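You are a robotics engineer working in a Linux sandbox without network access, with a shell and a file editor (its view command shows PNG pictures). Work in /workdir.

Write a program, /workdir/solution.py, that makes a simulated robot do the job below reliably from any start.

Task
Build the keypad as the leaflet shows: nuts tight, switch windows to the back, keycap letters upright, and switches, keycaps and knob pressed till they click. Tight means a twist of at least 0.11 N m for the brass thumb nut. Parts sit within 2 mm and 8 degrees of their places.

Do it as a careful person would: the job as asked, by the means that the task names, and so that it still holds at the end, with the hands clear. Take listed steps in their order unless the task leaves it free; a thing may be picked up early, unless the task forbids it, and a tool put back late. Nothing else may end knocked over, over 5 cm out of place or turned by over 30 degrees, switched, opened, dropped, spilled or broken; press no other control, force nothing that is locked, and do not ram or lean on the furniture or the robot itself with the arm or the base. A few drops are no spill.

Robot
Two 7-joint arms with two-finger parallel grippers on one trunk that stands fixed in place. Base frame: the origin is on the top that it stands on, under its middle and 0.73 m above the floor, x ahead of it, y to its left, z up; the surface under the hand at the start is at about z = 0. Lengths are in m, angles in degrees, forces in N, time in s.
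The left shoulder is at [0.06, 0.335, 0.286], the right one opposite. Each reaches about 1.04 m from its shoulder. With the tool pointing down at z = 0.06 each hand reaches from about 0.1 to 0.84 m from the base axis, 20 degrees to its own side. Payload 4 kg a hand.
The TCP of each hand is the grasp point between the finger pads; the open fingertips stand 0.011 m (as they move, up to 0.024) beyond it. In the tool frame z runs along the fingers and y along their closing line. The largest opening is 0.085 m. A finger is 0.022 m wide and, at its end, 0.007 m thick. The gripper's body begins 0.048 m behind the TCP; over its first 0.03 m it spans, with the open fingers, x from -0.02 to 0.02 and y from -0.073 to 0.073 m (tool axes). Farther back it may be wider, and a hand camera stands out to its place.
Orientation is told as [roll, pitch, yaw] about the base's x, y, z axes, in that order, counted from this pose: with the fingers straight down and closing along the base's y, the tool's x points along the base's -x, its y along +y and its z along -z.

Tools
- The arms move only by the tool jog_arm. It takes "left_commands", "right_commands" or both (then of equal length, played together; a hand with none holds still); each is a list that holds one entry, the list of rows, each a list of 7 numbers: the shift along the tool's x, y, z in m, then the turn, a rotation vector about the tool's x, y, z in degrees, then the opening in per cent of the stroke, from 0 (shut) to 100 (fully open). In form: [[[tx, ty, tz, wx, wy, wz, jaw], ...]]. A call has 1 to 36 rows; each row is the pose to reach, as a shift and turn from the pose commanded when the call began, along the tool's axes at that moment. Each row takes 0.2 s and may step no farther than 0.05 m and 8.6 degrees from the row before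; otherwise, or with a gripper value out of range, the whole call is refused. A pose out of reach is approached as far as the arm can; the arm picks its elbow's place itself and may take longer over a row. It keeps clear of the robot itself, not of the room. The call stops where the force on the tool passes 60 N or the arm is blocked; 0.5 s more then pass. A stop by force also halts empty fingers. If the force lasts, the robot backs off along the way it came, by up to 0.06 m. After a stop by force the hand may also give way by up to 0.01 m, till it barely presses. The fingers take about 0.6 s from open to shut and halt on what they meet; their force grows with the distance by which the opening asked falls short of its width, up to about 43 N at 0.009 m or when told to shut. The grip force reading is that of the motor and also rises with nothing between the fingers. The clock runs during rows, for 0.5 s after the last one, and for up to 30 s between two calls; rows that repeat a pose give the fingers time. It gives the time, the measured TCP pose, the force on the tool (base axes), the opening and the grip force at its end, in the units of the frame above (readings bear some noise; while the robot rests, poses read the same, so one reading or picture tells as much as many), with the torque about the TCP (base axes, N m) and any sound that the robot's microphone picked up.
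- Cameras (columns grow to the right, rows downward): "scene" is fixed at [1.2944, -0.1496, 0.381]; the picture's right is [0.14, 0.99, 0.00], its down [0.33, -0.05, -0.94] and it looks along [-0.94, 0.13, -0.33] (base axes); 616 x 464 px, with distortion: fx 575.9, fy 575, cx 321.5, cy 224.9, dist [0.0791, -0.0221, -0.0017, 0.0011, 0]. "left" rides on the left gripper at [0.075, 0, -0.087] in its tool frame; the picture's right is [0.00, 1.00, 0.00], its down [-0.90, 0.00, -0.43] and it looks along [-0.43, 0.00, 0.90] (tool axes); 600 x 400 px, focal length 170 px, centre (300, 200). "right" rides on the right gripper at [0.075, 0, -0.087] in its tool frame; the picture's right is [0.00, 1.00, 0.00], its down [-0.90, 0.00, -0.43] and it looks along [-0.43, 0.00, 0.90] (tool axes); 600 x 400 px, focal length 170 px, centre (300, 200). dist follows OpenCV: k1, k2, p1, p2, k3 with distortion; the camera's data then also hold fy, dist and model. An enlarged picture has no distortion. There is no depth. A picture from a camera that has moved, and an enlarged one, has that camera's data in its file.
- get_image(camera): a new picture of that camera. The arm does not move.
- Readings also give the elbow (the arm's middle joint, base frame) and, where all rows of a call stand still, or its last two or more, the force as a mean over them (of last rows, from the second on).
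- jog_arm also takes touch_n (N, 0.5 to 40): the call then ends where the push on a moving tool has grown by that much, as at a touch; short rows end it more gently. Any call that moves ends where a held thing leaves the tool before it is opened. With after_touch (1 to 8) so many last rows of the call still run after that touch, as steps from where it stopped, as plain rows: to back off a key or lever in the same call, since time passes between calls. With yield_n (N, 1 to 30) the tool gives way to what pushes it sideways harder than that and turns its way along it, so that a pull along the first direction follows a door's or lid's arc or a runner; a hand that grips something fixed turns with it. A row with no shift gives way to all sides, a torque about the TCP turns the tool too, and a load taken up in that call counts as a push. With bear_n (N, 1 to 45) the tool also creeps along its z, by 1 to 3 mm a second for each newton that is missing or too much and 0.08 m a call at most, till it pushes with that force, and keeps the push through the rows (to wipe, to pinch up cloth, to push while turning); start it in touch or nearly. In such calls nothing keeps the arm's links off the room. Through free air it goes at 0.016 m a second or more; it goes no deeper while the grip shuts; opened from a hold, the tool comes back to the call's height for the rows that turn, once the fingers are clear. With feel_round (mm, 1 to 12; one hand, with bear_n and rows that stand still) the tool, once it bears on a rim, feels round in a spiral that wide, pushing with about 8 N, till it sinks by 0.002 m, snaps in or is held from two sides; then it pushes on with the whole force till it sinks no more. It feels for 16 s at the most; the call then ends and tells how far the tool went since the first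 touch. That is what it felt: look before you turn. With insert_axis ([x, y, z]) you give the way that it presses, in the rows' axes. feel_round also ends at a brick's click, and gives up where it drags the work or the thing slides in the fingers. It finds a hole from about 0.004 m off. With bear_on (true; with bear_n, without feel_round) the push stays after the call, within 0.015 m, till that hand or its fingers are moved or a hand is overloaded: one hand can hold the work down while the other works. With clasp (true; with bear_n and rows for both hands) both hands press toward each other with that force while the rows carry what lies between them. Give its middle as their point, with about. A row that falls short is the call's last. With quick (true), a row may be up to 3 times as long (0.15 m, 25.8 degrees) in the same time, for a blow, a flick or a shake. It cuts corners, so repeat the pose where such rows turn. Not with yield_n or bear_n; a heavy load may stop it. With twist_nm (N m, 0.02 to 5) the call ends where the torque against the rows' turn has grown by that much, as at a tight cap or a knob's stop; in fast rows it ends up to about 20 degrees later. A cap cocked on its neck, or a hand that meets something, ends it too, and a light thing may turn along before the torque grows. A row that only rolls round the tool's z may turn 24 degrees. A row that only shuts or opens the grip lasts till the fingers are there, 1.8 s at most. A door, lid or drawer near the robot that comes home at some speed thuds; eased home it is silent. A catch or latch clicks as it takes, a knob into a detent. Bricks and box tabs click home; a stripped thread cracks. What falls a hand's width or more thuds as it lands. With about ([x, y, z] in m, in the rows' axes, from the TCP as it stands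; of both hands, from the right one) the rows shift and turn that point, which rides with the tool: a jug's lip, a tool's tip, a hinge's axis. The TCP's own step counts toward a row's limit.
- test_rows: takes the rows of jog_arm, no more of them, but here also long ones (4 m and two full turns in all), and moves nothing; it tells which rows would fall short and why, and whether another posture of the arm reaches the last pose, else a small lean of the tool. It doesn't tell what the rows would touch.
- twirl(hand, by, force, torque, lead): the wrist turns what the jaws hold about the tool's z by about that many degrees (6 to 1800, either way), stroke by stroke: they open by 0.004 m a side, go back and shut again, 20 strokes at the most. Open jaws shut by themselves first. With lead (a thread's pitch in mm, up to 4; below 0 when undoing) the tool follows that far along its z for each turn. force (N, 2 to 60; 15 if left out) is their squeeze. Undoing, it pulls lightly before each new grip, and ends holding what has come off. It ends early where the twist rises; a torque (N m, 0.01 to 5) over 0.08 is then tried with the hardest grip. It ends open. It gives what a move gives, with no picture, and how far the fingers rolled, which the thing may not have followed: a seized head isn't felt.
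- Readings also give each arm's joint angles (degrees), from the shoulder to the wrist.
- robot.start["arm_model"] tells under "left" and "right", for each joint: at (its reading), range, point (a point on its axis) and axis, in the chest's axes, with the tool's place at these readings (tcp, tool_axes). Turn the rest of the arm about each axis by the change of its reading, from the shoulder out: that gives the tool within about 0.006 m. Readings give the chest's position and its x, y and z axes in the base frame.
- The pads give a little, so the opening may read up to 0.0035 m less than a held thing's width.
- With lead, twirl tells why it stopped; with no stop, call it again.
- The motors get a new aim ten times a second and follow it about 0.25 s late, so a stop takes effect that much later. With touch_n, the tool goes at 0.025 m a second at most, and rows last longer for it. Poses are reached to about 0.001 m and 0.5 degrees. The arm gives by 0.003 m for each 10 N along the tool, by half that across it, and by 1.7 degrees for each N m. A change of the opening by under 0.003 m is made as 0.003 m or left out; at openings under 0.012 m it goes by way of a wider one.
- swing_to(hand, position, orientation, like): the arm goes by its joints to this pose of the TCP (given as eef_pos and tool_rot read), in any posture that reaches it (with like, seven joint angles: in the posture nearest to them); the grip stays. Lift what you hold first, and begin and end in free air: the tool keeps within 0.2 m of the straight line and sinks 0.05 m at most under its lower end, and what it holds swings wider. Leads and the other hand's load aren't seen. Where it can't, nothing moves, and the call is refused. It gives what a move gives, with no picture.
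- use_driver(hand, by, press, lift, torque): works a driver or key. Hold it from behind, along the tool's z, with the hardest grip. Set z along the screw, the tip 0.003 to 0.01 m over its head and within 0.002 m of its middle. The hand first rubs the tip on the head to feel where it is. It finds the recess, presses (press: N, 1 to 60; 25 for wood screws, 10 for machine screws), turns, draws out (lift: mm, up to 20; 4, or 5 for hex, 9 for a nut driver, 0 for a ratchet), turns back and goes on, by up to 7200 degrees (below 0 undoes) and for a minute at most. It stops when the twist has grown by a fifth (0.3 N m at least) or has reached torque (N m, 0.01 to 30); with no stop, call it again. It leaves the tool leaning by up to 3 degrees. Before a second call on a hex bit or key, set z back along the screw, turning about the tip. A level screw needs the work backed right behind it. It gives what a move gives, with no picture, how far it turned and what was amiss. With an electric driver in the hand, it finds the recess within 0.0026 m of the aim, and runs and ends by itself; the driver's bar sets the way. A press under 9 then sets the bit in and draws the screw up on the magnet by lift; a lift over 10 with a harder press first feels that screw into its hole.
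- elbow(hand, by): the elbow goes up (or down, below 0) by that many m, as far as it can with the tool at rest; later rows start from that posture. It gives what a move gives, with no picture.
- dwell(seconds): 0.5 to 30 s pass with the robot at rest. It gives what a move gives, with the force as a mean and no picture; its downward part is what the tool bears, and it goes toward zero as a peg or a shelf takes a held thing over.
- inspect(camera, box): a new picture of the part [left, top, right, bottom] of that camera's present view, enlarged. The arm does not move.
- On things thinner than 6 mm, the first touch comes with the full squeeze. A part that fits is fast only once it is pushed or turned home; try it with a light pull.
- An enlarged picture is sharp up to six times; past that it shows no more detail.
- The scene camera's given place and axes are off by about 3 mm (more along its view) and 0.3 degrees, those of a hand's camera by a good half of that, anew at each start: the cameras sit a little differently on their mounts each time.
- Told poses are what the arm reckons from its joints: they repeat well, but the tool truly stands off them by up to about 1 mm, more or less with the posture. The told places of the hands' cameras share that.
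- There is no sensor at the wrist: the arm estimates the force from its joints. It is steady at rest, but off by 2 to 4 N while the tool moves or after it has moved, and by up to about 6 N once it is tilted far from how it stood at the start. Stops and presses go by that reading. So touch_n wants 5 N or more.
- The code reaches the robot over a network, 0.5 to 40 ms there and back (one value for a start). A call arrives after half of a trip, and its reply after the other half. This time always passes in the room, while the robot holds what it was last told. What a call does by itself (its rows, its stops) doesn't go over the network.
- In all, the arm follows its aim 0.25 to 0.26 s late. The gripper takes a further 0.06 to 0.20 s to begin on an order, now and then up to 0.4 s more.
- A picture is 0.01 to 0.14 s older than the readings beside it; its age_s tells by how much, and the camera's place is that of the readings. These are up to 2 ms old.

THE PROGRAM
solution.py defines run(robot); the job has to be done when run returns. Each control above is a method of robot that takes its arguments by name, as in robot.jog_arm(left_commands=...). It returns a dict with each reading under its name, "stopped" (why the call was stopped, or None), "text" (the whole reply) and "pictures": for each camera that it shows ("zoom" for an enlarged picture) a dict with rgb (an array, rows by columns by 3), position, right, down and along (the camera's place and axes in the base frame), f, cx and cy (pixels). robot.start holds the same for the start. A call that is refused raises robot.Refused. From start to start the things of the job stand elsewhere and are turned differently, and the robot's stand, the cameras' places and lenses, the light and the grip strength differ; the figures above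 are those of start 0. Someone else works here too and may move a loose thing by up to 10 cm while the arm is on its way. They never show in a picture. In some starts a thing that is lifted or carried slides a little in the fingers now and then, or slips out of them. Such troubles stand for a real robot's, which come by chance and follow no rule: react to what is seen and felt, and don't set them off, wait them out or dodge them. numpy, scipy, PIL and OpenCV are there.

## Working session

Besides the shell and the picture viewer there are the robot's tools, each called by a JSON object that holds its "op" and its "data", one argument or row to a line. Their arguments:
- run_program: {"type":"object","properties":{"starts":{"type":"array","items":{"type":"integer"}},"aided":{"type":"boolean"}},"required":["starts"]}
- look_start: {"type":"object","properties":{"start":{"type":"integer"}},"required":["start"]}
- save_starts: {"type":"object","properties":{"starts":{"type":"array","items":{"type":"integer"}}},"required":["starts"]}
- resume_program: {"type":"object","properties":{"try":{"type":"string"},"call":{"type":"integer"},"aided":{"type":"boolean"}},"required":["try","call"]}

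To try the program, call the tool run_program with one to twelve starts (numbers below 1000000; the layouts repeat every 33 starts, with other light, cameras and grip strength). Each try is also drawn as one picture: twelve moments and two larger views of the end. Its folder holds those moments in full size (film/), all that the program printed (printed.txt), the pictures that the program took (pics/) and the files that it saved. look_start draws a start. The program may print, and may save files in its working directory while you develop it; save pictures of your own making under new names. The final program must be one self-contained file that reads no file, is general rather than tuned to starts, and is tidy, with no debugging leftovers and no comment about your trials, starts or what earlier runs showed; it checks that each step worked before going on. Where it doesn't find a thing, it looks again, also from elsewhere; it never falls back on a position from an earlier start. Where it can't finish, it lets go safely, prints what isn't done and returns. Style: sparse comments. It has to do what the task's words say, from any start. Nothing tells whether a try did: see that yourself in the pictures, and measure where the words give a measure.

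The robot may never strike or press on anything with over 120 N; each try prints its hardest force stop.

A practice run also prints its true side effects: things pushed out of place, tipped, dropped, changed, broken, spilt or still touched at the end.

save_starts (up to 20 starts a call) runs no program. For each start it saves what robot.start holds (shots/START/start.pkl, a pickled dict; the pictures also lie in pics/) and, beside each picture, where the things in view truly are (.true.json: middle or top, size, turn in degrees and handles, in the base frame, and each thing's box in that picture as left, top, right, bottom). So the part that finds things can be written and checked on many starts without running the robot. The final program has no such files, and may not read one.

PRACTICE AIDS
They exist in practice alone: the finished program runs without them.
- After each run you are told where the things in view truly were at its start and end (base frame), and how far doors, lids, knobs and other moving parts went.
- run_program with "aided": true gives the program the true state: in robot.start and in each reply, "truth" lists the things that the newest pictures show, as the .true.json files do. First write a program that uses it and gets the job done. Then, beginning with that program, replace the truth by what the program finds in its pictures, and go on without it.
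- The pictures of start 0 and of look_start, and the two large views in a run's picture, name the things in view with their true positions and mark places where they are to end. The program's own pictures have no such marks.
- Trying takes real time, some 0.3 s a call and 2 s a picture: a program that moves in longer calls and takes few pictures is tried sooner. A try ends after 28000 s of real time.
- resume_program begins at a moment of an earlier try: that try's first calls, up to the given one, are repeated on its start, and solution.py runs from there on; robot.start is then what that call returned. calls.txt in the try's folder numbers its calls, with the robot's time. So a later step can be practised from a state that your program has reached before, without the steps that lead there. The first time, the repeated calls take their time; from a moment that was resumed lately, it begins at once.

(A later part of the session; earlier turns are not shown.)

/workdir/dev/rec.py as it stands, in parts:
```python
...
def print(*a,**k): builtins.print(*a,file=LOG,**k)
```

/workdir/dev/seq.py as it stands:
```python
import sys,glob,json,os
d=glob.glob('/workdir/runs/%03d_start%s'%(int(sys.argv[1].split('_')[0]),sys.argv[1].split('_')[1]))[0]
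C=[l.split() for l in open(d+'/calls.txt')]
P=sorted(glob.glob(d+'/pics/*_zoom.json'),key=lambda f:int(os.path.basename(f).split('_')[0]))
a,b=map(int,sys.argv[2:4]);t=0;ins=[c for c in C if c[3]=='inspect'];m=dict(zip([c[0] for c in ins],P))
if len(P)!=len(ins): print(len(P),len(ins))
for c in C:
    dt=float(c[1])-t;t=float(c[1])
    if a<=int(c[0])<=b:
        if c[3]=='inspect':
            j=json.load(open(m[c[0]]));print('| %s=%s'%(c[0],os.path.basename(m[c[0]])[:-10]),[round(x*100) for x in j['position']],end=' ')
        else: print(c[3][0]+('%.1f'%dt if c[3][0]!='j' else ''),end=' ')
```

View /workdir/dev/ends.png

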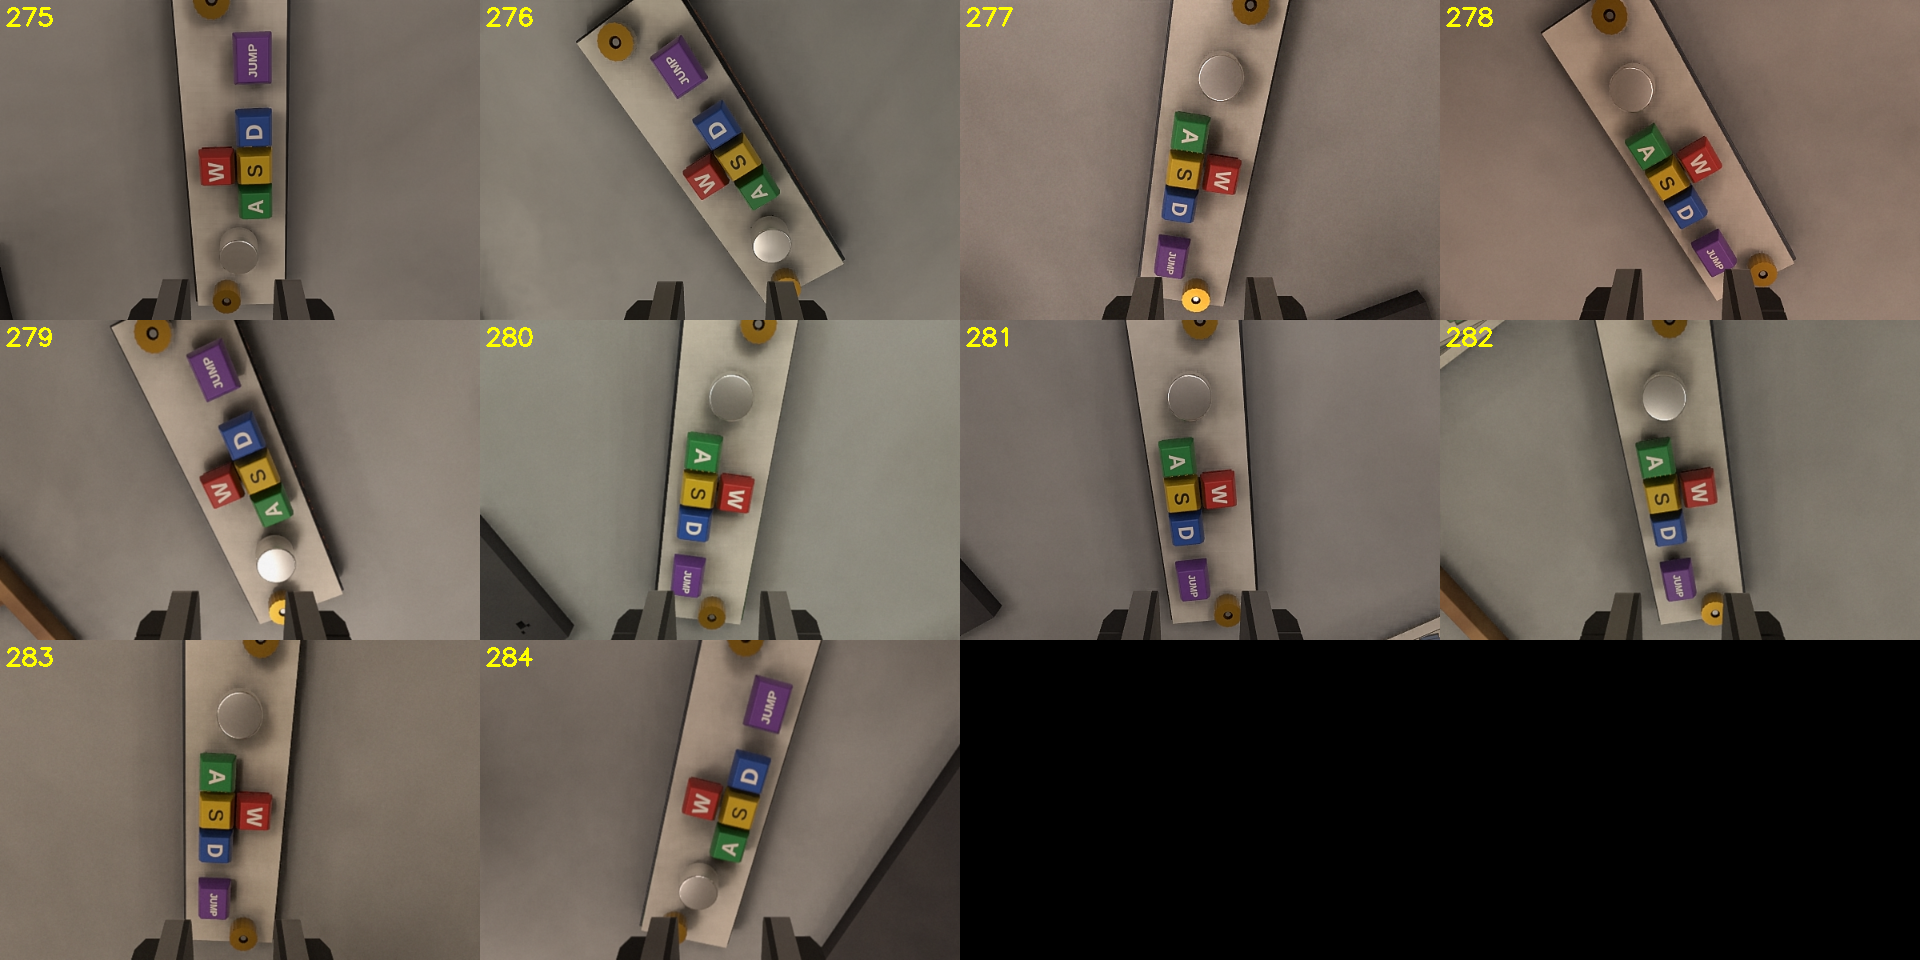

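{"op": "run_program", "data": {
  "starts": [285,286,287,288,289,290,291,292,293,294,295,296]
}}

```text
start 285: the program ran to its end; ended at 1050 s after 731 calls; force stops 0; side effects: none; picture: runs/062_start285/film.png
truly, at the start (base frame, m): keypad base middle [0.257, -0.138, 0.016], turned -9.0 degrees; keypad circuit board middle [0.183, 0.178, 0.024], turned 103.0 degrees; switch plate middle [0.312, 0.163, 0.019], turned -75.0 degrees; brass thumb nut middle [0.315, -0.069, 0.006], turned -118.0 degrees; brass thumb nut middle [0.28, 0.008, 0.006], turned -146.0 degrees; yellow key switch middle [0.321, -0.452, 0.009], turned -49.0 degrees; red key switch middle [0.38, -0.407, 0.009], turned 97.0 degrees; green key switch middle [0.243, -0.508, 0.009], turned -29.0 degrees; blue key switch middle [0.329, -0.258, 0.009], turned 171.0 degrees; purple key switch middle [0.091, -0.094, 0.009], turned 94.0 degrees; yellow keycap middle [0.152, -0.268, 0.005], turned 16.0 degrees; red keycap middle [0.112, -0.055, 0.005], turned 77.0 degrees; green keycap middle [0.386, -0.257, 0.005], turned -152.0 degrees; blue keycap middle [0.229, -0.28, 0.019], turned 28.0 degrees; purple keycap middle [0.263, -0.367, 0.019], turned -131.0 degrees; volume knob middle [0.22, 0.013, 0.008], turned -124.0 degrees
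truly, at the end (base frame, m): keypad base middle [0.255, -0.14, 0.016], turned -16.0 degrees; keypad circuit board middle [0.256, -0.14, 0.024], turned -16.0 degrees; switch plate middle [0.256, -0.14, 0.018], turned -16.0 degrees; brass thumb nut middle [0.183, -0.111, 0.027], turned -148.0 degrees; brass thumb nut middle [0.333, -0.154, 0.027], turned 152.0 degrees; yellow key switch middle [0.255, -0.15, 0.022], turned -16.0 degrees; red key switch middle [0.26, -0.132, 0.022], turned -17.0 degrees; green key switch middle [0.237, -0.145, 0.022], turned -16.0 degrees; blue key switch middle [0.273, -0.156, 0.022], turned -16.0 degrees; yellow keycap middle [0.255, -0.15, 0.033], turned -16.0 degrees; red keycap middle [0.26, -0.132, 0.033], turned -16.0 degrees; green keycap middle [0.237, -0.145, 0.033], turned -16.0 degrees; blue keycap middle [0.273, -0.156, 0.033], turned -16.0 degrees; purple keycap middle [0.304, -0.164, 0.033], turned -16.0 degrees; volume knob middle [0.212, -0.127, 0.031], turned -94.0 degrees; black parts block middle [0.25, -0.354, 0.007], turned -89.0 degrees
The keypad is built.

start 286: the program ran to its end; ended at 1482 s after 1015 calls; force stops 0; side effects: none; picture: runs/062_start286/film.png
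truly, at the start (base frame, m): keypad base middle [0.613, 0.01, 0.016], turned -179.0 degrees; keypad circuit board middle [0.88, 0.145, 0.01], turned 14.0 degrees; switch plate middle [0.812, -0.038, 0.019], turned 160.0 degrees; brass thumb nut middle [0.785, -0.122, 0.006], turned -162.0 degrees; brass thumb nut middle [0.688, -0.114, 0.006], turned 56.0 degrees; yellow key switch middle [0.633, -0.132, 0.009], turned 171.0 degrees; red key switch middle [0.256, -0.115, 0.009], turned 123.0 degrees; green key switch middle [0.494, 0.097, 0.009], turned 35.0 degrees; blue key switch middle [0.371, -0.078, 0.009], turned -99.0 degrees; purple key switch middle [0.621, -0.051, 0.009], turned 133.0 degrees; yellow keycap middle [0.534, -0.13, 0.005], turned 58.0 degrees; red keycap middle [0.693, -0.055, 0.005], turned -75.0 degrees; green keycap middle [0.371, 0.134, 0.005], turned -53.0 degrees; blue keycap middle [0.285, 0.004, 0.019], turned 166.0 degrees; purple keycap middle [0.32, -0.097, 0.005], turned 11.0 degrees; volume knob middle [0.716, 0.093, 0.008], turned 99.0 degrees
truly, at the end (base frame, m): keypad base middle [0.292, 0.191, 0.016], turned -127.0 degrees; keypad circuit board middle [0.292, 0.191, 0.024], turned -127.0 degrees; switch plate middle [0.292, 0.191, 0.018], turned -126.0 degrees; brass thumb nut middle [0.344, 0.249, 0.027], turned -119.0 degrees; brass thumb nut middle [0.252, 0.124, 0.027], turned 37.0 degrees; yellow key switch middle [0.283, 0.195, 0.022], turned -126.0 degrees; red key switch middle [0.298, 0.184, 0.022], turned -126.0 degrees; green key switch middle [0.294, 0.211, 0.022], turned -126.0 degrees; blue key switch middle [0.271, 0.18, 0.022], turned -126.0 degrees; purple key switch middle [0.252, 0.154, 0.022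], turned -126.0 degrees; yellow keycap middle [0.283, 0.195, 0.033], turned -127.0 degrees; red keycap middle [0.298, 0.184, 0.033], turned -126.0 degrees; green keycap middle [0.294, 0.211, 0.033], turned -126.0 degrees; blue keycap middle [0.271, 0.18, 0.033], turned -126.0 degrees; purple keycap middle [0.252, 0.154, 0.033], turned -126.0 degrees; volume knob middle [0.319, 0.228, 0.031], turned 76.0 degrees
the board is not where it should be
the yellow switch is not where it should be
the yellow keycap is not where it should be
the yellow keycap is not where it should be
the red keycap is not where it should be
the red keycap is not where it should be
The keypad is built.

start 287: the program ran to its end; ended at 985 s after 702 calls; force stops 0; side effects: none; picture: runs/062_start287/film.png
truly, at the start (base frame, m): keypad base middle [0.775, -0.195, 0.016], turned 158.0 degrees; keypad circuit board middle [0.219, -0.076, 0.01], turned 151.0 degrees; switch plate middle [0.27, 0.1, 0.019], turned -3.0 degrees; brass thumb nut middle [0.503, -0.025, 0.006], turned -44.0 degrees; brass thumb nut middle [0.375, -0.06, 0.006], turned -160.0 degrees; yellow key switch middle [0.487, 0.161, 0.009], turned 5.0 degrees; red key switch middle [0.666, 0.081, 0.009], turned -56.0 degrees; green key switch middle [0.516, 0.094, 0.009], turned -122.0 degrees; blue key switch middle [0.366, -0.131, 0.009], turned -166.0 degrees; purple key switch middle [0.495, -0.065, 0.009], turned -161.0 degrees; yellow keycap middle [0.523, -0.23, 0.005], turned 1.0 degrees; red keycap middle [0.457, -0.037, 0.005], turned 41.0 degrees; green keycap middle [0.558, 0.07, 0.005], turned 69.0 degrees; blue keycap middle [0.569, 0.115, 0.005], turned 92.0 degrees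; purple keycap middle [0.63, -0.02, 0.019], turned -51.0 degrees; volume knob middle [0.394, 0.047, 0.008], turned 166.0 degrees
truly, at the end (base frame, m): keypad base middle [0.437, -0.203, 0.016], turned -125.0 degrees; keypad circuit board middle [0.437, -0.203, 0.024], turned -125.0 degrees; switch plate middle [0.437, -0.203, 0.018], turned -125.0 degrees; brass thumb nut middle [0.398, -0.271, 0.027], turned -57.0 degrees; brass thumb nut middle [0.488, -0.144, 0.027], turned 149.0 degrees; yellow key switch middle [0.428, -0.199, 0.022], turned -125.0 degrees; red key switch middle [0.443, -0.21, 0.022], turned -125.0 degrees; green key switch middle [0.439, -0.184, 0.022], turned -126.0 degrees; blue key switch middle [0.417, -0.215, 0.022], turned -125.0 degrees; purple key switch middle [0.398, -0.241, 0.022], turned -125.0 degrees; yellow keycap middle [0.428, -0.199, 0.033], turned -125.0 degrees; red keycap middle [0.443, -0.21, 0.033], turned -125.0 degrees; green keycap middle [0.439, -0.184, 0.033], turned -125.0 degrees; blue keycap middle [0.417, -0.215, 0.033], turned 54.0 degrees; purple keycap middle [0.398, -0.241, 0.033], turned -125.0 degrees; volume knob middle [0.463, -0.166, 0.031], turned 142.0 degrees
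the board is not where it should be
the blue keycap is not where it should be
The keypad is built.

start 288: the program ran to its end; ended at 1155 s after 778 calls; force stops 0; side effects: none; picture: runs/062_start288/film.png
truly, at the start (base frame, m): switch plate middle [0.284, 0.193, 0.019], turned -91.0 degrees; brass thumb nut middle [0.193, -0.064, 0.006], turned 99.0 degrees; brass thumb nut middle [0.318, -0.081, 0.006], turned 158.0 degrees; yellow key switch middle [0.377, -0.006, 0.009], turned -162.0 degrees; red key switch middle [0.322, -0.464, 0.009], turned -135.0 degrees; green key switch middle [0.384, -0.19, 0.009], turned 119.0 degrees; blue key switch middle [0.37, -0.074, 0.009], turned -106.0 degrees; purple key switch middle [0.272, -0.06, 0.009], turned 125.0 degrees; yellow keycap middle [0.139, -0.164, 0.005], turned 43.0 degrees; red keycap middle [0.23, -0.109, 0.005], turned 60.0 degrees; green keycap middle [0.359, -0.125, 0.005], turned -133.0 degrees; blue keycap middle [0.416, -0.034, 0.005], turned 62.0 degrees; purple keycap middle [0.228, -0.48, 0.005], turned 63.0 degrees; volume knob middle [0.215, 0.311, 0.008], turned -78.0 degrees; keypad leaflet middle [0.553, -0.028, 0.133], turned -90.0 degrees; black parts block middle [0.255, -0.3, 0.007], turned -90.0 degrees
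truly, at the end (base frame, m): keypad base middle [0.383, 0.145, 0.016], turned -110.0 degrees; keypad circuit board middle [0.383, 0.145, 0.024], turned -110.0 degrees; switch plate middle [0.383, 0.145, 0.018], turned -110.0 degrees; brass thumb nut middle [0.363, 0.069, 0.027], turned 57.0 degrees; brass thumb nut middle [0.418, 0.215, 0.027], turned -146.0 degrees; yellow key switch middle [0.373, 0.147, 0.022], turned -110.0 degrees; red key switch middle [0.391, 0.14, 0.022], turned -110.0 degrees; green key switch middle [0.38, 0.165, 0.022], turned -111.0 degrees; blue key switch middle [0.367, 0.129, 0.022], turned -110.0 degrees; yellow keycap middle [0.373, 0.147, 0.033], turned -110.0 degrees; red keycap middle [0.391, 0.14, 0.033], turned -110.0 degrees; green keycap middle [0.38, 0.165, 0.033], turned -110.0 degrees; blue keycap middle [0.367, 0.129, 0.033], turned -111.0 degrees; purple keycap middle [0.356, 0.099, 0.033], turned -111.0 degrees; volume knob middle [0.399, 0.188, 0.031], turned -22.0 degrees; board rest middle [0.242, 0.207, 0.008], turned -91.0 degrees
the green switch is not where it should be
The keypad is built.

start 289: the program ran to its end; ended at 1007 s after 704 calls; force stops 0; side effects: none; picture: runs/062_start289/film.png
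truly, at the start (base frame, m): keypad base middle [0.23, 0.271, 0.016], turned -151.0 degrees; keypad circuit board middle [0.112, 0.591, 0.01], turned 91.0 degrees; switch plate middle [0.285, 0.488, 0.019], turned -78.0 degrees; brass thumb nut middle [0.406, 0.481, 0.006], turned -86.0 degrees; brass thumb nut middle [0.433, 0.325, 0.006], turned 134.0 degrees; yellow key switch middle [0.2, 0.092, 0.009], turned -176.0 degrees; red key switch middle [0.387, 0.018, 0.009], turned 129.0 degrees; green key switch middle [0.358, 0.13, 0.009], turned -103.0 degrees; blue key switch middle [0.374, -0.047, 0.009], turned 60.0 degrees; purple key switch middle [0.184, 0.027, 0.009], turned -25.0 degrees; yellow keycap middle [0.457, 0.225, 0.005], turned -37.0 degrees; red keycap middle [0.431, 0.164, 0.005], turned -107.0 degrees; green keycap middle [0.115, 0.066, 0.005], turned 42.0 degrees; blue keycap middle [0.296, 0.131, 0.019], turned -60.0 degrees; purple keycap middle [0.451, 0.052, 0.005], turned 165.0 degrees; volume knob middle [0.049, 0.626, 0.008], turned -25.0 degrees
truly, at the end (base frame, m): keypad base middle [0.457, -0.124, 0.016], turned -166.0 degrees; keypad circuit board middle [0.458, -0.124, 0.024], turned -166.0 degrees; switch plate middle [0.457, -0.123, 0.018], turned -166.0 degrees; brass thumb nut middle [0.383, -0.15, 0.027], turned 171.0 degrees; brass thumb nut middle [0.535, -0.113, 0.027], turned 77.0 degrees; yellow key switch middle [0.453, -0.115, 0.022], turned -166.0 degrees; red key switch middle [0.458, -0.133, 0.022], turned -166.0 degrees; green key switch middle [0.472, -0.11, 0.022], turned -166.0 degrees; blue key switch middle [0.435, -0.119, 0.022], turned -167.0 degrees; purple key switch middle [0.404, -0.127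, 0.022], turned -167.0 degrees; yellow keycap middle [0.453, -0.115, 0.033], turned -167.0 degrees; red keycap middle [0.458, -0.133, 0.033], turned -166.0 degrees; green keycap middle [0.472, -0.11, 0.033], turned -167.0 degrees; blue keycap middle [0.435, -0.119, 0.033], turned -167.0 degrees; purple keycap middle [0.404, -0.127, 0.033], turned -167.0 degrees; volume knob middle [0.502, -0.113, 0.031], turned -159.0 degrees
the plate is not where it should be
The keypad is built.

start 290: the program ran to its end; ended at 1246 s after 810 calls; force stops 0; side effects: none; picture: runs/062_start290/film.png
truly, at the start (base frame, m): keypad base middle [0.231, -0.013, 0.016], turned -34.0 degrees; keypad circuit board middle [0.142, 0.175, 0.01], turned 25.0 degrees; switch plate middle [0.351, 0.192, 0.019], turned -102.0 degrees; brass thumb nut middle [0.219, 0.356, 0.006], turned -1.0 degrees; brass thumb nut middle [0.458, 0.221, 0.006], turned -180.0 degrees; yellow key switch middle [0.369, 0.073, 0.009], turned 96.0 degrees; red key switch middle [0.42, -0.319, 0.009], turned 77.0 degrees; green key switch middle [0.4, -0.007, 0.009], turned -19.0 degrees; blue key switch middle [0.268, -0.115, 0.008], turned -174.0 degrees; purple key switch middle [0.267, -0.442, 0.009], turned 103.0 degrees; yellow keycap middle [0.124, -0.155, 0.005], turned -102.0 degrees; red keycap middle [0.428, -0.24, 0.005], turned 111.0 degrees; green keycap middle [0.361, -0.404, 0.005], turned -98.0 degrees; blue keycap middle [0.207, -0.192, 0.005], turned 10.0 degrees; purple keycap middle [0.283, -0.217, 0.019], turned 129.0 degrees; volume knob middle [0.188, 0.312, 0.008], turned 169.0 degrees
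truly, at the end (base frame, m): keypad base middle [0.259, 0.018, 0.016], turned -47.0 degrees; keypad circuit board middle [0.259, 0.018, 0.024], turned -47.0 degrees; switch plate middle [0.259, 0.018, 0.018], turned -47.0 degrees; brass thumb nut middle [0.212, 0.08, 0.027], turned -77.0 degrees; brass thumb nut middle [0.318, -0.033, 0.027], turned 96.0 degrees; yellow key switch middle [0.254, 0.01, 0.022], turned -47.0 degrees; red key switch middle [0.268, 0.023, 0.022], turned -47.0 degrees; green key switch middle [0.241, 0.024, 0.022], turned -47.0 degrees; blue key switch middle [0.267, -0.004, 0.022], turned -47.0 degrees; purple key switch middle [0.289, -0.027, 0.022], turned -47.0 degrees; yellow keycap middle [0.254, 0.01, 0.033], turned -47.0 degrees; red keycap middle [0.268, 0.023, 0.033], turned -47.0 degrees; green keycap middle [0.241, 0.024, 0.033], turned -47.0 degrees; blue keycap middle [0.267, -0.004, 0.033], turned -47.0 degrees; purple keycap middle [0.289, -0.027, 0.033], turned -47.0 degrees; volume knob middle [0.228, 0.052, 0.031], turned 117.0 degrees
the green switch is not where it should be
the green keycap is not where it should be
The keypad is built.

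start 291: the program ran to its end; ended at 1256 s after 842 calls; force stops 0; side effects: none; picture: runs/062_start291/film.png
truly, at the start (base frame, m): keypad base middle [0.363, -0.242, 0.016], turned -146.0 degrees; keypad circuit board middle [0.164, -0.046, 0.023], turned -22.0 degrees; switch plate middle [0.16, 0.082, 0.019], turned 0.0 degrees; brass thumb nut middle [0.295, -0.042, 0.006], turned 23.0 degrees; brass thumb nut middle [0.151, 0.145, 0.006], turned -2.0 degrees; yellow key switch middle [0.72, 0.098, 0.009], turned 159.0 degrees; red key switch middle [0.805, 0.039, 0.009], turned 111.0 degrees; green key switch middle [0.524, -0.066, 0.009], turned -152.0 degrees; blue key switch middle [0.578, -0.095, 0.009], turned -67.0 degrees; purple key switch middle [0.455, 0.08, 0.009], turned 53.0 degrees; yellow keycap middle [0.882, -0.048, 0.005], turned -168.0 degrees; red keycap middle [0.414, 0.09, 0.005], turned 137.0 degrees; green keycap middle [0.728, 0.148, 0.005], turned 88.0 degrees; blue keycap middle [0.457, -0.012, 0.005], turned 113.0 degrees; purple keycap middle [0.777, -0.033, 0.005], turned 80.0 degrees; volume knob middle [0.043, 0.138, 0.008], turned -111.0 degrees
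truly, at the end (base frame, m): keypad base middle [0.393, -0.136, 0.016], turned -170.0 degrees; keypad circuit board middle [0.393, -0.137, 0.024], turned -170.0 degrees; switch plate middle [0.393, -0.137, 0.018], turned -170.0 degrees; brass thumb nut middle [0.317, -0.157, 0.026], turned -78.0 degrees; brass thumb nut middle [0.471, -0.131, 0.027], turned -114.0 degrees; yellow key switch middle [0.389, -0.128, 0.022], turned -170.0 degrees; red key switch middle [0.392, -0.146, 0.022], turned -170.0 degrees; green key switch middle [0.408, -0.124, 0.022], turned -170.0 degrees; blue key switch middle [0.37, -0.131, 0.022], turned -170.0 degrees; purple key switch middle [0.339, -0.136, 0.022], turned -170.0 degrees; yellow keycap middle [0.389, -0.128, 0.033], turned -170.0 degrees; red keycap middle [0.392, -0.146, 0.033], turned -170.0 degrees; green keycap middle [0.408, -0.124, 0.033], turned -170.0 degrees; blue keycap middle [0.37, -0.131, 0.033], turned -170.0 degrees; purple keycap middle [0.339, -0.136, 0.033], turned -170.0 degrees; volume knob middle [0.438, -0.129, 0.031], turned -163.0 degrees
the right nut is not where it should be
The keypad is built.

start 292: the program ran to its end; ended at 1009 s after 709 calls; force stops 0; side effects: none; picture: runs/062_start292/film.png
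truly, at the start (base frame, m): keypad base middle [0.375, 0.135, 0.016], turned -108.0 degrees; keypad circuit board middle [0.276, 0.345, 0.019], turned 10.0 degrees; switch plate middle [0.472, 0.338, 0.019], turned -63.0 degrees; brass thumb nut middle [0.243, 0.156, 0.006], turned -92.0 degrees; brass thumb nut middle [0.242, 0.026, 0.006], turned -149.0 degrees; yellow key switch middle [0.47, 0.016, 0.009], turned -178.0 degrees; red key switch middle [0.202, -0.05, 0.008], turned 2.0 degrees; green key switch middle [0.386, -0.199, 0.009], turned 130.0 degrees; blue key switch middle [0.384, -0.098, 0.009], turned 70.0 degrees; purple key switch middle [0.206, -0.126, 0.009], turned 171.0 degrees; yellow keycap middle [0.1, 0.075, 0.005], turned -120.0 degrees; red keycap middle [0.192, -0.015, 0.005], turned -136.0 degrees; green keycap middle [0.112, -0.048, 0.005], turned 40.0 degrees; blue keycap middle [0.295, -0.248, 0.019], turned -93.0 degrees; purple keycap middle [0.241, -0.187, 0.011], turned 143.0 degrees; volume knob middle [0.195, 0.111, 0.008], turned -74.0 degrees
truly, at the end (base frame, m): keypad base middle [0.376, 0.141, 0.016], turned -114.0 degrees; keypad circuit board middle [0.376, 0.141, 0.024], turned -114.0 degrees; switch plate middle [0.376, 0.141, 0.018], turned -114.0 degrees; brass thumb nut middle [0.415, 0.209, 0.027], turned -95.0 degrees; brass thumb nut middle [0.352, 0.067, 0.027], turned -172.0 degrees; yellow key switch middle [0.367, 0.143, 0.022], turned -114.0 degrees; red key switch middle [0.384, 0.135, 0.022], turned -114.0 degrees; green key switch middle [0.375, 0.16, 0.022], turned -114.0 degrees; blue key switch middle [0.359, 0.126, 0.022], turned -114.0 degrees; purple key switch middle [0.346, 0.096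, 0.022], turned -114.0 degrees; yellow keycap middle [0.367, 0.143, 0.033], turned -114.0 degrees; red keycap middle [0.384, 0.135, 0.033], turned -114.0 degrees; green keycap middle [0.375, 0.16, 0.033], turned -114.0 degrees; blue keycap middle [0.359, 0.126, 0.033], turned -114.0 degrees; purple keycap middle [0.346, 0.096, 0.033], turned -114.0 degrees; volume knob middle [0.395, 0.183, 0.031], turned -158.0 degrees
The keypad is built.

start 293: the program ran to its end; ended at 1531 s after 1032 calls; force stops 0; side effects: none; picture: runs/062_start293/film.png
truly, at the start (base frame, m): keypad base middle [0.596, 0.008, 0.016], turned -97.0 degrees; keypad circuit board middle [0.761, 0.248, 0.02], turned -89.0 degrees; switch plate middle [0.792, 0.031, 0.019], turned 167.0 degrees; brass thumb nut middle [0.792, -0.102, 0.006], turned 87.0 degrees; brass thumb nut middle [0.601, 0.169, 0.006], turned 33.0 degrees; yellow key switch middle [0.216, 0.062, 0.009], turned -164.0 degrees; red key switch middle [0.44, 0.122, 0.009], turned 150.0 degrees; green key switch middle [0.58, 0.181, 0.008], turned -175.0 degrees; blue key switch middle [0.501, 0.061, 0.008], turned 34.0 degrees; purple key switch middle [0.519, -0.059, 0.009], turned -96.0 degrees; yellow keycap middle [0.333, 0.24, 0.005], turned -164.0 degrees; red keycap middle [0.526, 0.064, 0.005], turned -48.0 degrees; green keycap middle [0.344, -0.115, 0.005], turned 142.0 degrees; blue keycap middle [0.239, -0.186, 0.005], turned -80.0 degrees; purple keycap middle [0.381, -0.03, 0.019], turned -41.0 degrees; volume knob middle [0.751, 0.307, 0.008], turned 62.0 degrees
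truly, at the end (base frame, m): keypad base middle [0.606, 0.021, 0.016], turned -104.0 degrees; keypad circuit board middle [0.606, 0.021, 0.024], turned -104.0 degrees; switch plate middle [0.607, 0.021, 0.018], turned -104.0 degrees; brass thumb nut middle [0.633, 0.094, 0.027], turned -98.0 degrees; brass thumb nut middle [0.595, -0.057, 0.027], turned -21.0 degrees; red key switch middle [0.616, 0.017, 0.022], turned -104.0 degrees; green key switch middle [0.602, 0.04, 0.022], turned -104.0 degrees; blue key switch middle [0.592, 0.003, 0.022], turned -104.0 degrees; purple key switch middle [0.585, -0.028, 0.022], turned -104.0 degrees; yellow keycap middle [0.597, 0.021, 0.033], turned -104.0 degrees; red keycap middle [0.616, 0.017, 0.033], turned -104.0 degrees; green keycap middle [0.602, 0.04, 0.033], turned -104.0 degrees; blue keycap middle [0.592, 0.003, 0.033], turned -104.0 degrees; purple keycap middle [0.585, -0.028, 0.033], turned -104.0 degrees; volume knob middle [0.618, 0.065, 0.031], turned 43.0 degrees; board rest middle [0.814, 0.069, 0.008], turned 167.0 degrees
the right nut is not where it should be
the left nut sits badly in the fingers
the blue switch is not where it should be
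the green keycap is not where it should be
The keypad is built.

start 294: the program ran to its end; ended at 954 s after 672 calls; force stops 0; side effects: none; picture: runs/062_start294/film.png
truly, at the start (base frame, m): keypad base middle [0.428, 0.152, 0.016], turned -8.0 degrees; keypad circuit board middle [0.714, 0.15, 0.01], turned 96.0 degrees; switch plate middle [0.788, -0.099, 0.019], turned -179.0 degrees; brass thumb nut middle [0.618, 0.148, 0.006], turned -142.0 degrees; brass thumb nut middle [0.544, -0.008, 0.006], turned -99.0 degrees; yellow key switch middle [0.571, -0.119, 0.009], turned -166.0 degrees; green key switch middle [0.363, -0.128, 0.009], turned 36.0 degrees; blue key switch middle [0.159, 0.112, 0.009], turned -25.0 degrees; purple key switch middle [0.604, 0.029, 0.009], turned 68.0 degrees; yellow keycap middle [0.218, -0.019, 0.019], turned -44.0 degrees; red keycap middle [0.239, -0.116, 0.005], turned -172.0 degrees; green keycap middle [0.196, 0.013, 0.019], turned -168.0 degrees; blue keycap middle [0.1, 0.067, 0.005], turned 44.0 degrees; purple keycap middle [0.416, -0.105, 0.005], turned 22.0 degrees; volume knob middle [0.621, -0.116, 0.008], turned -167.0 degrees; keypad leaflet middle [0.477, -0.299, 0.133], turned 180.0 degrees
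truly, at the end (base frame, m): keypad base middle [0.426, 0.15, 0.016], turned -12.0 degrees; keypad circuit board middle [0.426, 0.15, 0.024], turned -12.0 degrees; switch plate middle [0.426, 0.15, 0.018], turned -12.0 degrees; brass thumb nut middle [0.504, 0.141, 0.027], turned 172.0 degrees; brass thumb nut middle [0.352, 0.174, 0.027], turned -105.0 degrees; yellow key switch middle [0.426, 0.14, 0.022], turned -12.0 degrees; red key switch middle [0.43, 0.159, 0.022], turned -12.0 degrees; green key switch middle [0.408, 0.144, 0.022], turned -13.0 degrees; blue key switch middle [0.445, 0.136, 0.022], turned -12.0 degrees; yellow keycap middle [0.426, 0.14, 0.033], turned -12.0 degrees; red keycap middle [0.43, 0.159, 0.033], turned -12.0 degrees; green keycap middle [0.408, 0.144, 0.033], turned -12.0 degrees; blue keycap middle [0.445, 0.136, 0.033], turned -12.0 degrees; purple keycap middle [0.476, 0.129, 0.033], turned -12.0 degrees; volume knob middle [0.381, 0.16, 0.031], turned -119.0 degrees; black parts block middle [0.255, -0.023, 0.007], turned -173.0 degrees
The keypad is built.

start 295: the program ran to its end; ended at 1160 s after 808 calls; force stops 0; side effects: none; picture: runs/062_start295/film.png
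truly, at the start (base frame, m): keypad base middle [0.357, -0.041, 0.016], turned -170.0 degrees; keypad circuit board middle [0.172, 0.272, 0.01], turned 72.0 degrees; switch plate middle [0.392, 0.159, 0.019], turned -94.0 degrees; brass thumb nut middle [0.487, 0.298, 0.006], turned -175.0 degrees; brass thumb nut middle [0.214, -0.048, 0.006], turned -96.0 degrees; yellow key switch middle [0.163, -0.217, 0.009], turned 161.0 degrees; red key switch middle [0.414, -0.422, 0.009], turned -49.0 degrees; green key switch middle [0.287, -0.477, 0.009], turned -108.0 degrees; blue key switch middle [0.145, -0.03, 0.009], turned 50.0 degrees; purple key switch middle [0.375, 0.029, 0.009], turned -77.0 degrees; yellow keycap middle [0.435, -0.178, 0.005], turned 103.0 degrees; red keycap middle [0.413, -0.302, 0.005], turned -47.0 degrees; green keycap middle [0.395, -0.121, 0.005], turned -89.0 degrees; blue keycap middle [0.215, -0.267, 0.005], turned -97.0 degrees; purple keycap middle [0.447, -0.113, 0.005], turned 168.0 degrees; volume knob middle [0.293, 0.315, 0.008], turned -105.0 degrees
truly, at the end (base frame, m): keypad base middle [0.357, -0.042, 0.016], turned -171.0 degrees; keypad circuit board middle [0.357, -0.042, 0.024], turned -171.0 degrees; switch plate middle [0.357, -0.042, 0.018], turned -171.0 degrees; brass thumb nut middle [0.281, -0.062, 0.027], turned 100.0 degrees; brass thumb nut middle [0.435, -0.038, 0.027], turned -77.0 degrees; yellow key switch middle [0.354, -0.033, 0.022], turned -171.0 degrees; red key switch middle [0.357, -0.052, 0.022], turned -171.0 degrees; green key switch middle [0.373, -0.03, 0.022], turned -171.0 degrees; blue key switch middle [0.335, -0.036, 0.022], turned -171.0 degrees; purple key switch middle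 [0.303, -0.041, 0.022], turned -171.0 degrees; yellow keycap middle [0.354, -0.033, 0.033], turned -171.0 degrees; red keycap middle [0.357, -0.052, 0.033], turned -171.0 degrees; green keycap middle [0.373, -0.03, 0.033], turned -171.0 degrees; blue keycap middle [0.335, -0.036, 0.033], turned -171.0 degrees; purple keycap middle [0.303, -0.041, 0.033], turned -171.0 degrees; volume knob middle [0.403, -0.035, 0.031], turned -113.0 degrees
the board is not where it should be
the board is not where it should be
the plate is not where it should be
the purple switch is not where it should be
the blue keycap is not where it should be
The keypad is built.

start 296: the program ran to its end; ended at 1196 s after 817 calls; force stops 0; side effects: none; picture: runs/062_start296/film.png
truly, at the start (base frame, m): keypad base middle [0.209, 0.087, 0.016], turned 120.0 degrees; keypad circuit board middle [0.154, 0.406, 0.01], turned -90.0 degrees; switch plate middle [0.371, 0.266, 0.019], turned -80.0 degrees; brass thumb nut middle [0.182, 0.216, 0.006], turned 26.0 degrees; brass thumb nut middle [0.061, 0.075, 0.006], turned 114.0 degrees; green key switch middle [0.289, -0.44, 0.009], turned -124.0 degrees; blue key switch middle [0.393, -0.098, 0.009], turned 131.0 degrees; purple key switch middle [0.334, -0.133, 0.009], turned 101.0 degrees; yellow keycap middle [0.068, -0.041, 0.005], turned 102.0 degrees; red keycap middle [0.346, -0.093, 0.005], turned -47.0 degrees; green keycap middle [0.412, -0.264, 0.005], turned 174.0 degrees; volume knob middle [0.335, -0.042, 0.008], turned -8.0 degrees; keypad leaflet middle [0.55, 0.008, 0.133], turned -91.0 degrees; black parts block middle [0.255, -0.25, 0.007], turned -90.0 degrees; board rest middle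 [0.327, 0.271, 0.008], turned -80.0 degrees
truly, at the end (base frame, m): keypad base middle [0.312, 0.053, 0.016], turned 173.0 degrees; keypad circuit board middle [0.312, 0.053, 0.024], turned 173.0 degrees; switch plate middle [0.312, 0.053, 0.018], turned 173.0 degrees; brass thumb nut middle [0.234, 0.054, 0.027], turned -21.0 degrees; brass thumb nut middle [0.389, 0.036, 0.027], turned 53.0 degrees; green key switch middle [0.33, 0.061, 0.022], turned 173.0 degrees; blue key switch middle [0.293, 0.065, 0.022], turned 173.0 degrees; purple key switch middle [0.261, 0.069, 0.022], turned 173.0 degrees; yellow keycap middle [0.311, 0.063, 0.033], turned 173.0 degrees; red keycap middle [0.309, 0.044, 0.033], turned 173.0 degrees; green keycap middle [0.33, 0.061, 0.033], turned 173.0 degrees; blue keycap middle [0.293, 0.065, 0.033], turned 173.0 degrees; purple keycap middle [0.261, 0.069, 0.033], turned 173.0 degrees; volume knob middle [0.358, 0.048, 0.031], turned -10.0 degrees; keypad leaflet middle [0.55, 0.008, 0.133], turned -91.0 degrees; board rest middle [0.327, 0.271, 0.008], turned -80.0 degrees
the left nut is not where it should be
The keypad is built.
```

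```bash
cd /workdir; python3 dev/seq.py 62_287 520 702 | fold -w 200; grep -n "def read_letter" -A28 dev/src/*.py | cut -d- -f2- | cut -c1-150
```

```text
j j j | 523=571 [59, 14, 16] s9.1 j | 526=574 [40, -25, 18] | 527=575 [40, -25, 18] j j | 530=578 [40, -25, 16] j j j j j j j j j s2.5 s4.7 j | 543=591 [60, -23, 16] j j j j | 548=597 [60, -23, 16] s7
.4 j | 551=600 [38, -26, 19] | 552=601 [38, -26, 19] j j | 555=604 [38, -26, 17] j j j j j j s3.2 j | 564=613 [53, 5, 19] j s2.3 j | 568=617 [57, 4, 16] j j j j | 573=622 [57, 4, 16] s3.5 s8.4 s1.9 j 
| 578=628 [50, -16, 32] s2.4 j | 581=631 [50, -20, 19] s3.7 s2.6 j | 585=635 [42, -29, 21] j s2.8 s2.9 j | 590=640 [49, -14, 20] j j j j | 595=645 [49, -14, 20] s9.4 j | 598=649 [37, -28, 19] | 599=65
0 [37, -28, 19] j j | 602=653 [37, -28, 17] j j j j j j s2.1 j | 611=662 [42, -11, 19] j s2.6 s9.9 j | 616=667 [40, 2, 16] j j j j | 621=672 [40, 2, 16] s8.0 j | 624=676 [51, -26, 18] | 625=677 [51, -
26, 18] j j | 628=680 [51, -26, 16] j j j j j j j s3.2 j | 638=690 [57, -6, 19] j s5.8 j | 642=694 [68, -8, 18] j j j j | 647=699 [68, -8, 17] s2.7 s3.0 j | 651=703 [36, -30, 18] | 652=704 [36, -30, 1
8] j j | 655=707 [36, -30, 16] j j j j j j j j j s3.3 j | 667=720 [33, 1, 19] j s0.9 j | 671=724 [33, 1, 16] j j j j | 676=729 [33, 1, 16] s3.0 j | 679=732 [39, -18, 18] | 680=733 [39, -18, 18] j j | 
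683=736 [39, -18, 16] j j j j j j j j s1.5 j | 694=747 [36, -20, 26] | 695=748 [36, -20, 26] | 696=749 [36, -20, 26] | 697=750 [36, -20, 26] | 698=751 [36, -20, 26] | 699=752 [36, -20, 26] | 700=753 [
36, -20, 26] | 701=754 [36, -20, 26] | 702=755 [36, -20, 26] dev/src/20_fit.py:231:def read_letter(part, T, view):
232-    """A keycap's pose, turned so that its letter is the way up that the picture shows."""
233-    if part.kind != "keycap" or angle(T[:3, 2], unit((view.place - T)[:3, 3])) > 65:
234-        return T
235-    z, ink, paint = part.shape.marks[0]
236-    image = view.rgb.min(2) if PAINTS[paint] == "light" else -view.rgb.max(2)
237-
238-    def likeness(S):
239-        face = view.sample(image, view.project(apply(S, FACE + z * Z)))
240-        wide = 30 if part.paint == "purple" else 60
241-        return cv2.matchTemplate(face[67:-67, wide - 8:8 - wide], ink[75:-75, wide:-wide], cv2.TM_CCOEFF_NORMED).max()
242-
243-    return max((T @ turn(Z, side) for side in part.sides[::1 + (part.paint == "purple")]), key=likeness)
```

```bash
cd /workdir; python3 - <<'E'
import cv2,numpy as np
d='runs/062_start287/pics/'
ims=[]
for n in (613,617,622,631,635,640,645,649,653,748,752,650):
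    im=cv2.imread(d+'%d_zoom.png'%n);print(im.shape,end='');im=cv2.resize(im,(480,320));cv2.putText(im,str(n),(5,25),0,.8,(0,255,255),2);ims.append(im)
cv2.imwrite('dev/t.png',np.vstack([np.hstack(ims[i:i+4]) for i in range(0,12,4)]))
E
sed -n 50,250p dev/src/20_fit.py
```

```text
(400, 600, 3)(400, 600, 3)(400, 600, 3)(400, 600, 3)(400, 600, 3)(400, 600, 3)(400, 600, 3)(400, 600, 3)(400, 600, 3)(400, 600, 3)(400, 600, 3)(400, 600, 3)        return ramp(warmth, 0.02, 0.07) * ramp(warmth, 0.2, 0.15) * ramp(self.grey, 100, 140)

    def likeness(self, paint):
        """Per pixel, a measure that is higher on that paint than beside it."""
        if paint not in self.maps:
            if paint in HUES:
                low, high = HUES[paint]
                inside = (high - low) / 2 - np.abs(wrap(self.hue - (low + high) / 2))
                self.maps[paint] = np.maximum(ramp(inside, -4, 4) * ramp(self.saturation, 0.1, 0.4),
                                              self.glare * (paint == "brass"))
            else:
                self.maps[paint] = np.log(self.grey + 8) * (2.5 if paint == "light" else -1.5)
        return self.maps[paint]


# ---------------------------------------------------------------- fitting shapes to pictures

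def outline(shape, T, view, screens=()):
    """Samples of the shape's edges at which the picture should change its paint."""
    eye = apply(inv(T), view.place[:3, 3])
    sight = unit(eye - shape.at)
    hidden_seam = shape.seam & (np.sum(shape.beyond * sight, 1) > 0)
    index = np.flatnonzero((np.sum(shape.facing * sight, 1) > 0.3 * shape.hole) & ~hidden_seam)
    if len(index):
        index = index[view.shows(view.project(apply(T, shape.at[index])))]
    if not len(index):
        return index, np.zeros((0, 2)), np.zeros(0, int)
    at, sight = shape.at[index], sight[index]
    across = unit(np.cross(shape.along[index], sight))
    across *= np.sign(np.sum(across * shape.outward[index], 1))[:, None]
    reach = norm(eye - at)
    inner, _ = shape.cast(eye, at - 0.02 * MM * shape.outward[index])
    outer, paint = shape.cast(eye, at + across * (2.5 * reach / view.f)[:, None])
    paint[shape.hole[index]] = -1
    keep = (inner > reach - 0.1 * MM) & (paint != shape.paint[index])
    keep &= shape.hole[index] | (outer > reach - 1.5 * MM)
    for other, S in screens:
        to_other = inv(S) @ T
        for side in (-2, 2):
            aim = at + across * (side * reach / view.f)[:, None]
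            keep &= other.cast(apply(to_other, eye), apply(to_other, aim))[0] > reach - 1.5 * MM
    pixels = view.project(apply(T, at))
    tangent = unit(view.project(apply(T, at + 0.1 * MM * shape.along[index])) - pixels)
    normal = tangent[:, ::-1] * [1, -1]
    normal *= np.sign(np.sum(normal * (view.project(apply(T, at + 0.1 * MM * across)) - pixels), 1))[:, None]
    return index[keep], normal[keep], paint[keep]


def match_edges(shape, T, view, span, screens=()):
    """For each visible edge sample: its index, image normal, the edge found and its strength."""
    index, normal, beside = outline(shape, T, view, screens)
    if not len(index):
        return index, normal, normal, np.zeros(0)
    pixels = view.project(apply(T, shape.at[index]))
    steps = np.arange(-span - 2, span + 3)
    line = pixels[:, None] + steps[None, :, None] * normal[:, None]
    lines = [line + k * (normal[:, ::-1] * [1, -1])[:, None] for k in (-1.2, 0, 1.2)]

    def profile(image, rows=slice(None)):
        return sum(view.sample(image, each[rows]) for each in lines) / 3

    rgb = profile(view.rgb)
    slope = norm(rgb[:, 2:] - rgb[:, :-2])
    level = rgb[:, 2:-2].mean(2) + 15
    score = np.minimum(slope[:, 1:-1] / level / 0.08, 1)
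    own = shape.paint[index]
    cue = np.where((beside >= 0) & (beside < own), beside, own)
    for paint in np.unique(cue):
        rows = cue == paint
        if PAINTS[paint] == "metal":
            score[rows] = np.tanh(slope[rows, 1:-1] / level[rows] / 0.15)
        elif PAINTS[paint] == "shade":
            score[rows] = 0
        else:
            like = profile(view.likeness(PAINTS[paint]), rows)
            drop = (like[:, :-4] - like[:, 4:]) * np.where(own[rows] == paint, 1, -1)[:, None]
            score[rows] *= np.tanh(np.maximum(drop, 0) / 0.5)
    free = view.shows(line)
    score *= (slope[:, 1:-1] >= slope[:, :-2]) & (slope[:, 1:-1] > slope[:, 2:]) & free[:, :-4] & free[:, 4:]
    best = np.argmax(score * np.exp(-0.7 * (steps[2:-2] / span) ** 2), 1)
    rows = np.arange(len(index))
    a, b, c = (slope[rows, best + k] for k in range(3))
    offset = best - span + np.clip(0.5 * (c - a) / np.maximum(2 * b - a - c, 1e-6), -0.5, 0.5)
    keep = (cue != PAINTS.index("shade")) & free[:, span] & free[:, span + 4]
    return index[keep], normal[keep], (pixels + offset[:, None] * normal)[keep], score[rows, best][keep]


def edge_terms(shape, T, view, match):
    """Residuals in pixels, their gradients by each point's position, and the points."""
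    index, normal, found, _ = match
    points = apply(T, shape.at[index])
    pixels = view.project(points)
    depth = (points - view.place[:3, 3]) @ view.place[:3, 2]
    gradient = np.column_stack([normal * view.f, -np.sum(normal * (pixels - view.centre), 1)]) / depth[:, None]
    return np.sum((pixels - found) * normal, 1), gradient @ view.place[:3, :3].T, points


def fit(shape, guess, views, spread, reach=3 * MM, axes=np.eye(3), screens=(), start=None):
    """Refines a pose on the pictures' edges; gives it with the share of edges that agree.

    spread is how far the guess may be off along and about the given axes (mm, degrees).
    """
    frame = np.kron(np.eye(2), axes.T) / np.r_[np.array(spread[:3]) * MM, np.radians(spread[3:])][:, None]
    T = guess if start is None else start
    scales = [view.f / norm(view.place[:3, 3] - apply(T, shape.middle)) for view in views]
    for share in (1, 0.7, 0.4, 0.2, 0, 0):
        spans = [int(np.clip(reach * share * scale, 3, 40)) for scale in scales]
        matches = [match_edges(shape, T, view, span, screens) for view, span in zip(views, spans)]
        for sharp in (0.5, 0.25, 0.15):
            middle = apply(T, shape.middle)
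            H = frame.T @ frame
            g = H @ np.r_[middle - apply(guess, shape.middle), rotvec(T @ inv(guess))]
            for view, match, span in zip(views, matches, spans):
                residual, gradient, points = edge_terms(shape, T, view, match)
                J = np.hstack([gradient, np.cross(points - middle, gradient)])
                weight = match[3] / (1 + (residual / (span * sharp)) ** 2) ** 2 / span
                H = H + J.T @ (J * weight[:, None])
                g = g + J.T @ (weight * residual)
            T = nudged(T, -np.linalg.solve(H, g), shape.middle)
    agree = [(np.abs(edge_terms(shape, T, view, match)[0]) < 1.5) & (match[3] > 0.2)
             for view, match in zip(views, matches)]
    agree = np.concatenate(agree)
    return T, agree.sum() / max(len(agree), 25)


def contrast(shape, poses, views):
    """For some poses near each other, how strongly the pictures change across the shape's edges."""
    scores = np.zeros(len(poses))
    for view in views:
        index, normal, _ = outline(shape, poses[len(poses) // 2], view)
        if len(index):
            pixels = view.project(shape.at[index] @ poses[:, :3, :3].swapaxes(1, 2) + poses[:, None, :3, 3])
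            image = np.where(view.free[..., None], np.log(view.rgb + 8), np.nan)
            step = view.sample(image, pixels + 2.5 * normal) - view.sample(image, pixels - 2.5 * normal)
            scores += np.nansum(np.tanh(2 * norm(step)), 1)
    return scores


class Patch:
    """The paints in a picture around a point, to be compared with those of a shape."""

    def __init__(self, view, point, paint):
        self.view, self.eye, self.paint = view, view.place[:3, 3], paint
        self.grid = np.dstack(np.mgrid[-33:34, -33:34] * 0.8 * MM) @ rot(swing(Z, unit(point - self.eye)))[:, :2].T
        value, coloured = view.rgb.max(2), view.likeness(paint if paint in HUES else "red")
        near = view.project(point + self.grid)
        value = value / np.average(view.sample(value, near) + 1, weights=view.sample(coloured, near) ** 4 + 1e-9)
        dark = ramp(value, 0.65, 0.4)
        self.evidence = (2 * np.dstack([coloured, dark, (1 - coloured) * (1 - dark)]) - 1) * view.free[..., None]
        self.evidence = np.float32(self.evidence)

    def compare(self, shape, T):
        """What is seen around the shape's middle, and what should be seen there."""
        grid = apply(T, shape.middle) + self.grid
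        inner = grid[14:-14, 14:-14]
        paints = shape.cast(apply(inv(T), self.eye), apply(inv(T), inner.reshape(-1, 3)))[1].reshape(inner.shape[:2])
        dark, light = paints == PAINTS.index("dark"), paints == PAINTS.index("light")
        wanted = np.dstack([(paints >= 0) & ~dark & ~light, 2 * dark, 2 * light])
        return self.view.sample(self.evidence, self.view.project(grid)), np.float32(wanted)

    def likeliest(self, shape, guesses, count):
        if self.paint not in HUES:
            return guesses[::2] + guesses[-1:]
        scored = []
        for T in guesses:
            _, score, _, (u, v) = cv2.minMaxLoc(cv2.matchTemplate(*self.compare(shape, T), cv2.TM_CCORR))
            scored.append((score, pose(self.grid[v + 19, u + 19]) @ T))
        return [T for _, T in sorted(scored, key=first)[-count:]]

    def rate(self, shape, T):
        """How much paint the shape accounts for, and what share of the shape is borne out."""
        core = self.view.project(apply(T, shape.middle) + self.grid[25:-25, 25:-25])
        if self.paint not in HUES:
            return (1, 1) if self.view.sample(self.view.saturation, core).mean() < 0.25 else (0, 0)
        if self.paint == "brass" and self.view.sample(self.view.likeness("yellow"), core).mean() < 0.25:
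            return 0, 0  # mere wood
        seen, wanted = self.compare(shape, T)
        votes = seen[14:-14, 14:-14] * wanted
        return votes.sum(), votes.sum() / max(np.abs(votes).sum(), 100)


def read_letter(part, T, view):
    """A keycap's pose, turned so that its letter is the way up that the picture shows."""
    if part.kind != "keycap" or angle(T[:3, 2], unit((view.place - T)[:3, 3])) > 65:
        return T
    z, ink, paint = part.shape.marks[0]
    image = view.rgb.min(2) if PAINTS[paint] == "light" else -view.rgb.max(2)

    def likeness(S):
        face = view.sample(image, view.project(apply(S, FACE + z * Z)))
        wide = 30 if part.paint == "purple" else 60
        return cv2.matchTemplate(face[67:-67, wide - 8:8 - wide], ink[75:-75, wide:-wide], cv2.TM_CCOEFF_NORMED).max()

    return max((T @ turn(Z, side) for side in part.sides[::1 + (part.paint == "purple")]), key=likeness)
```

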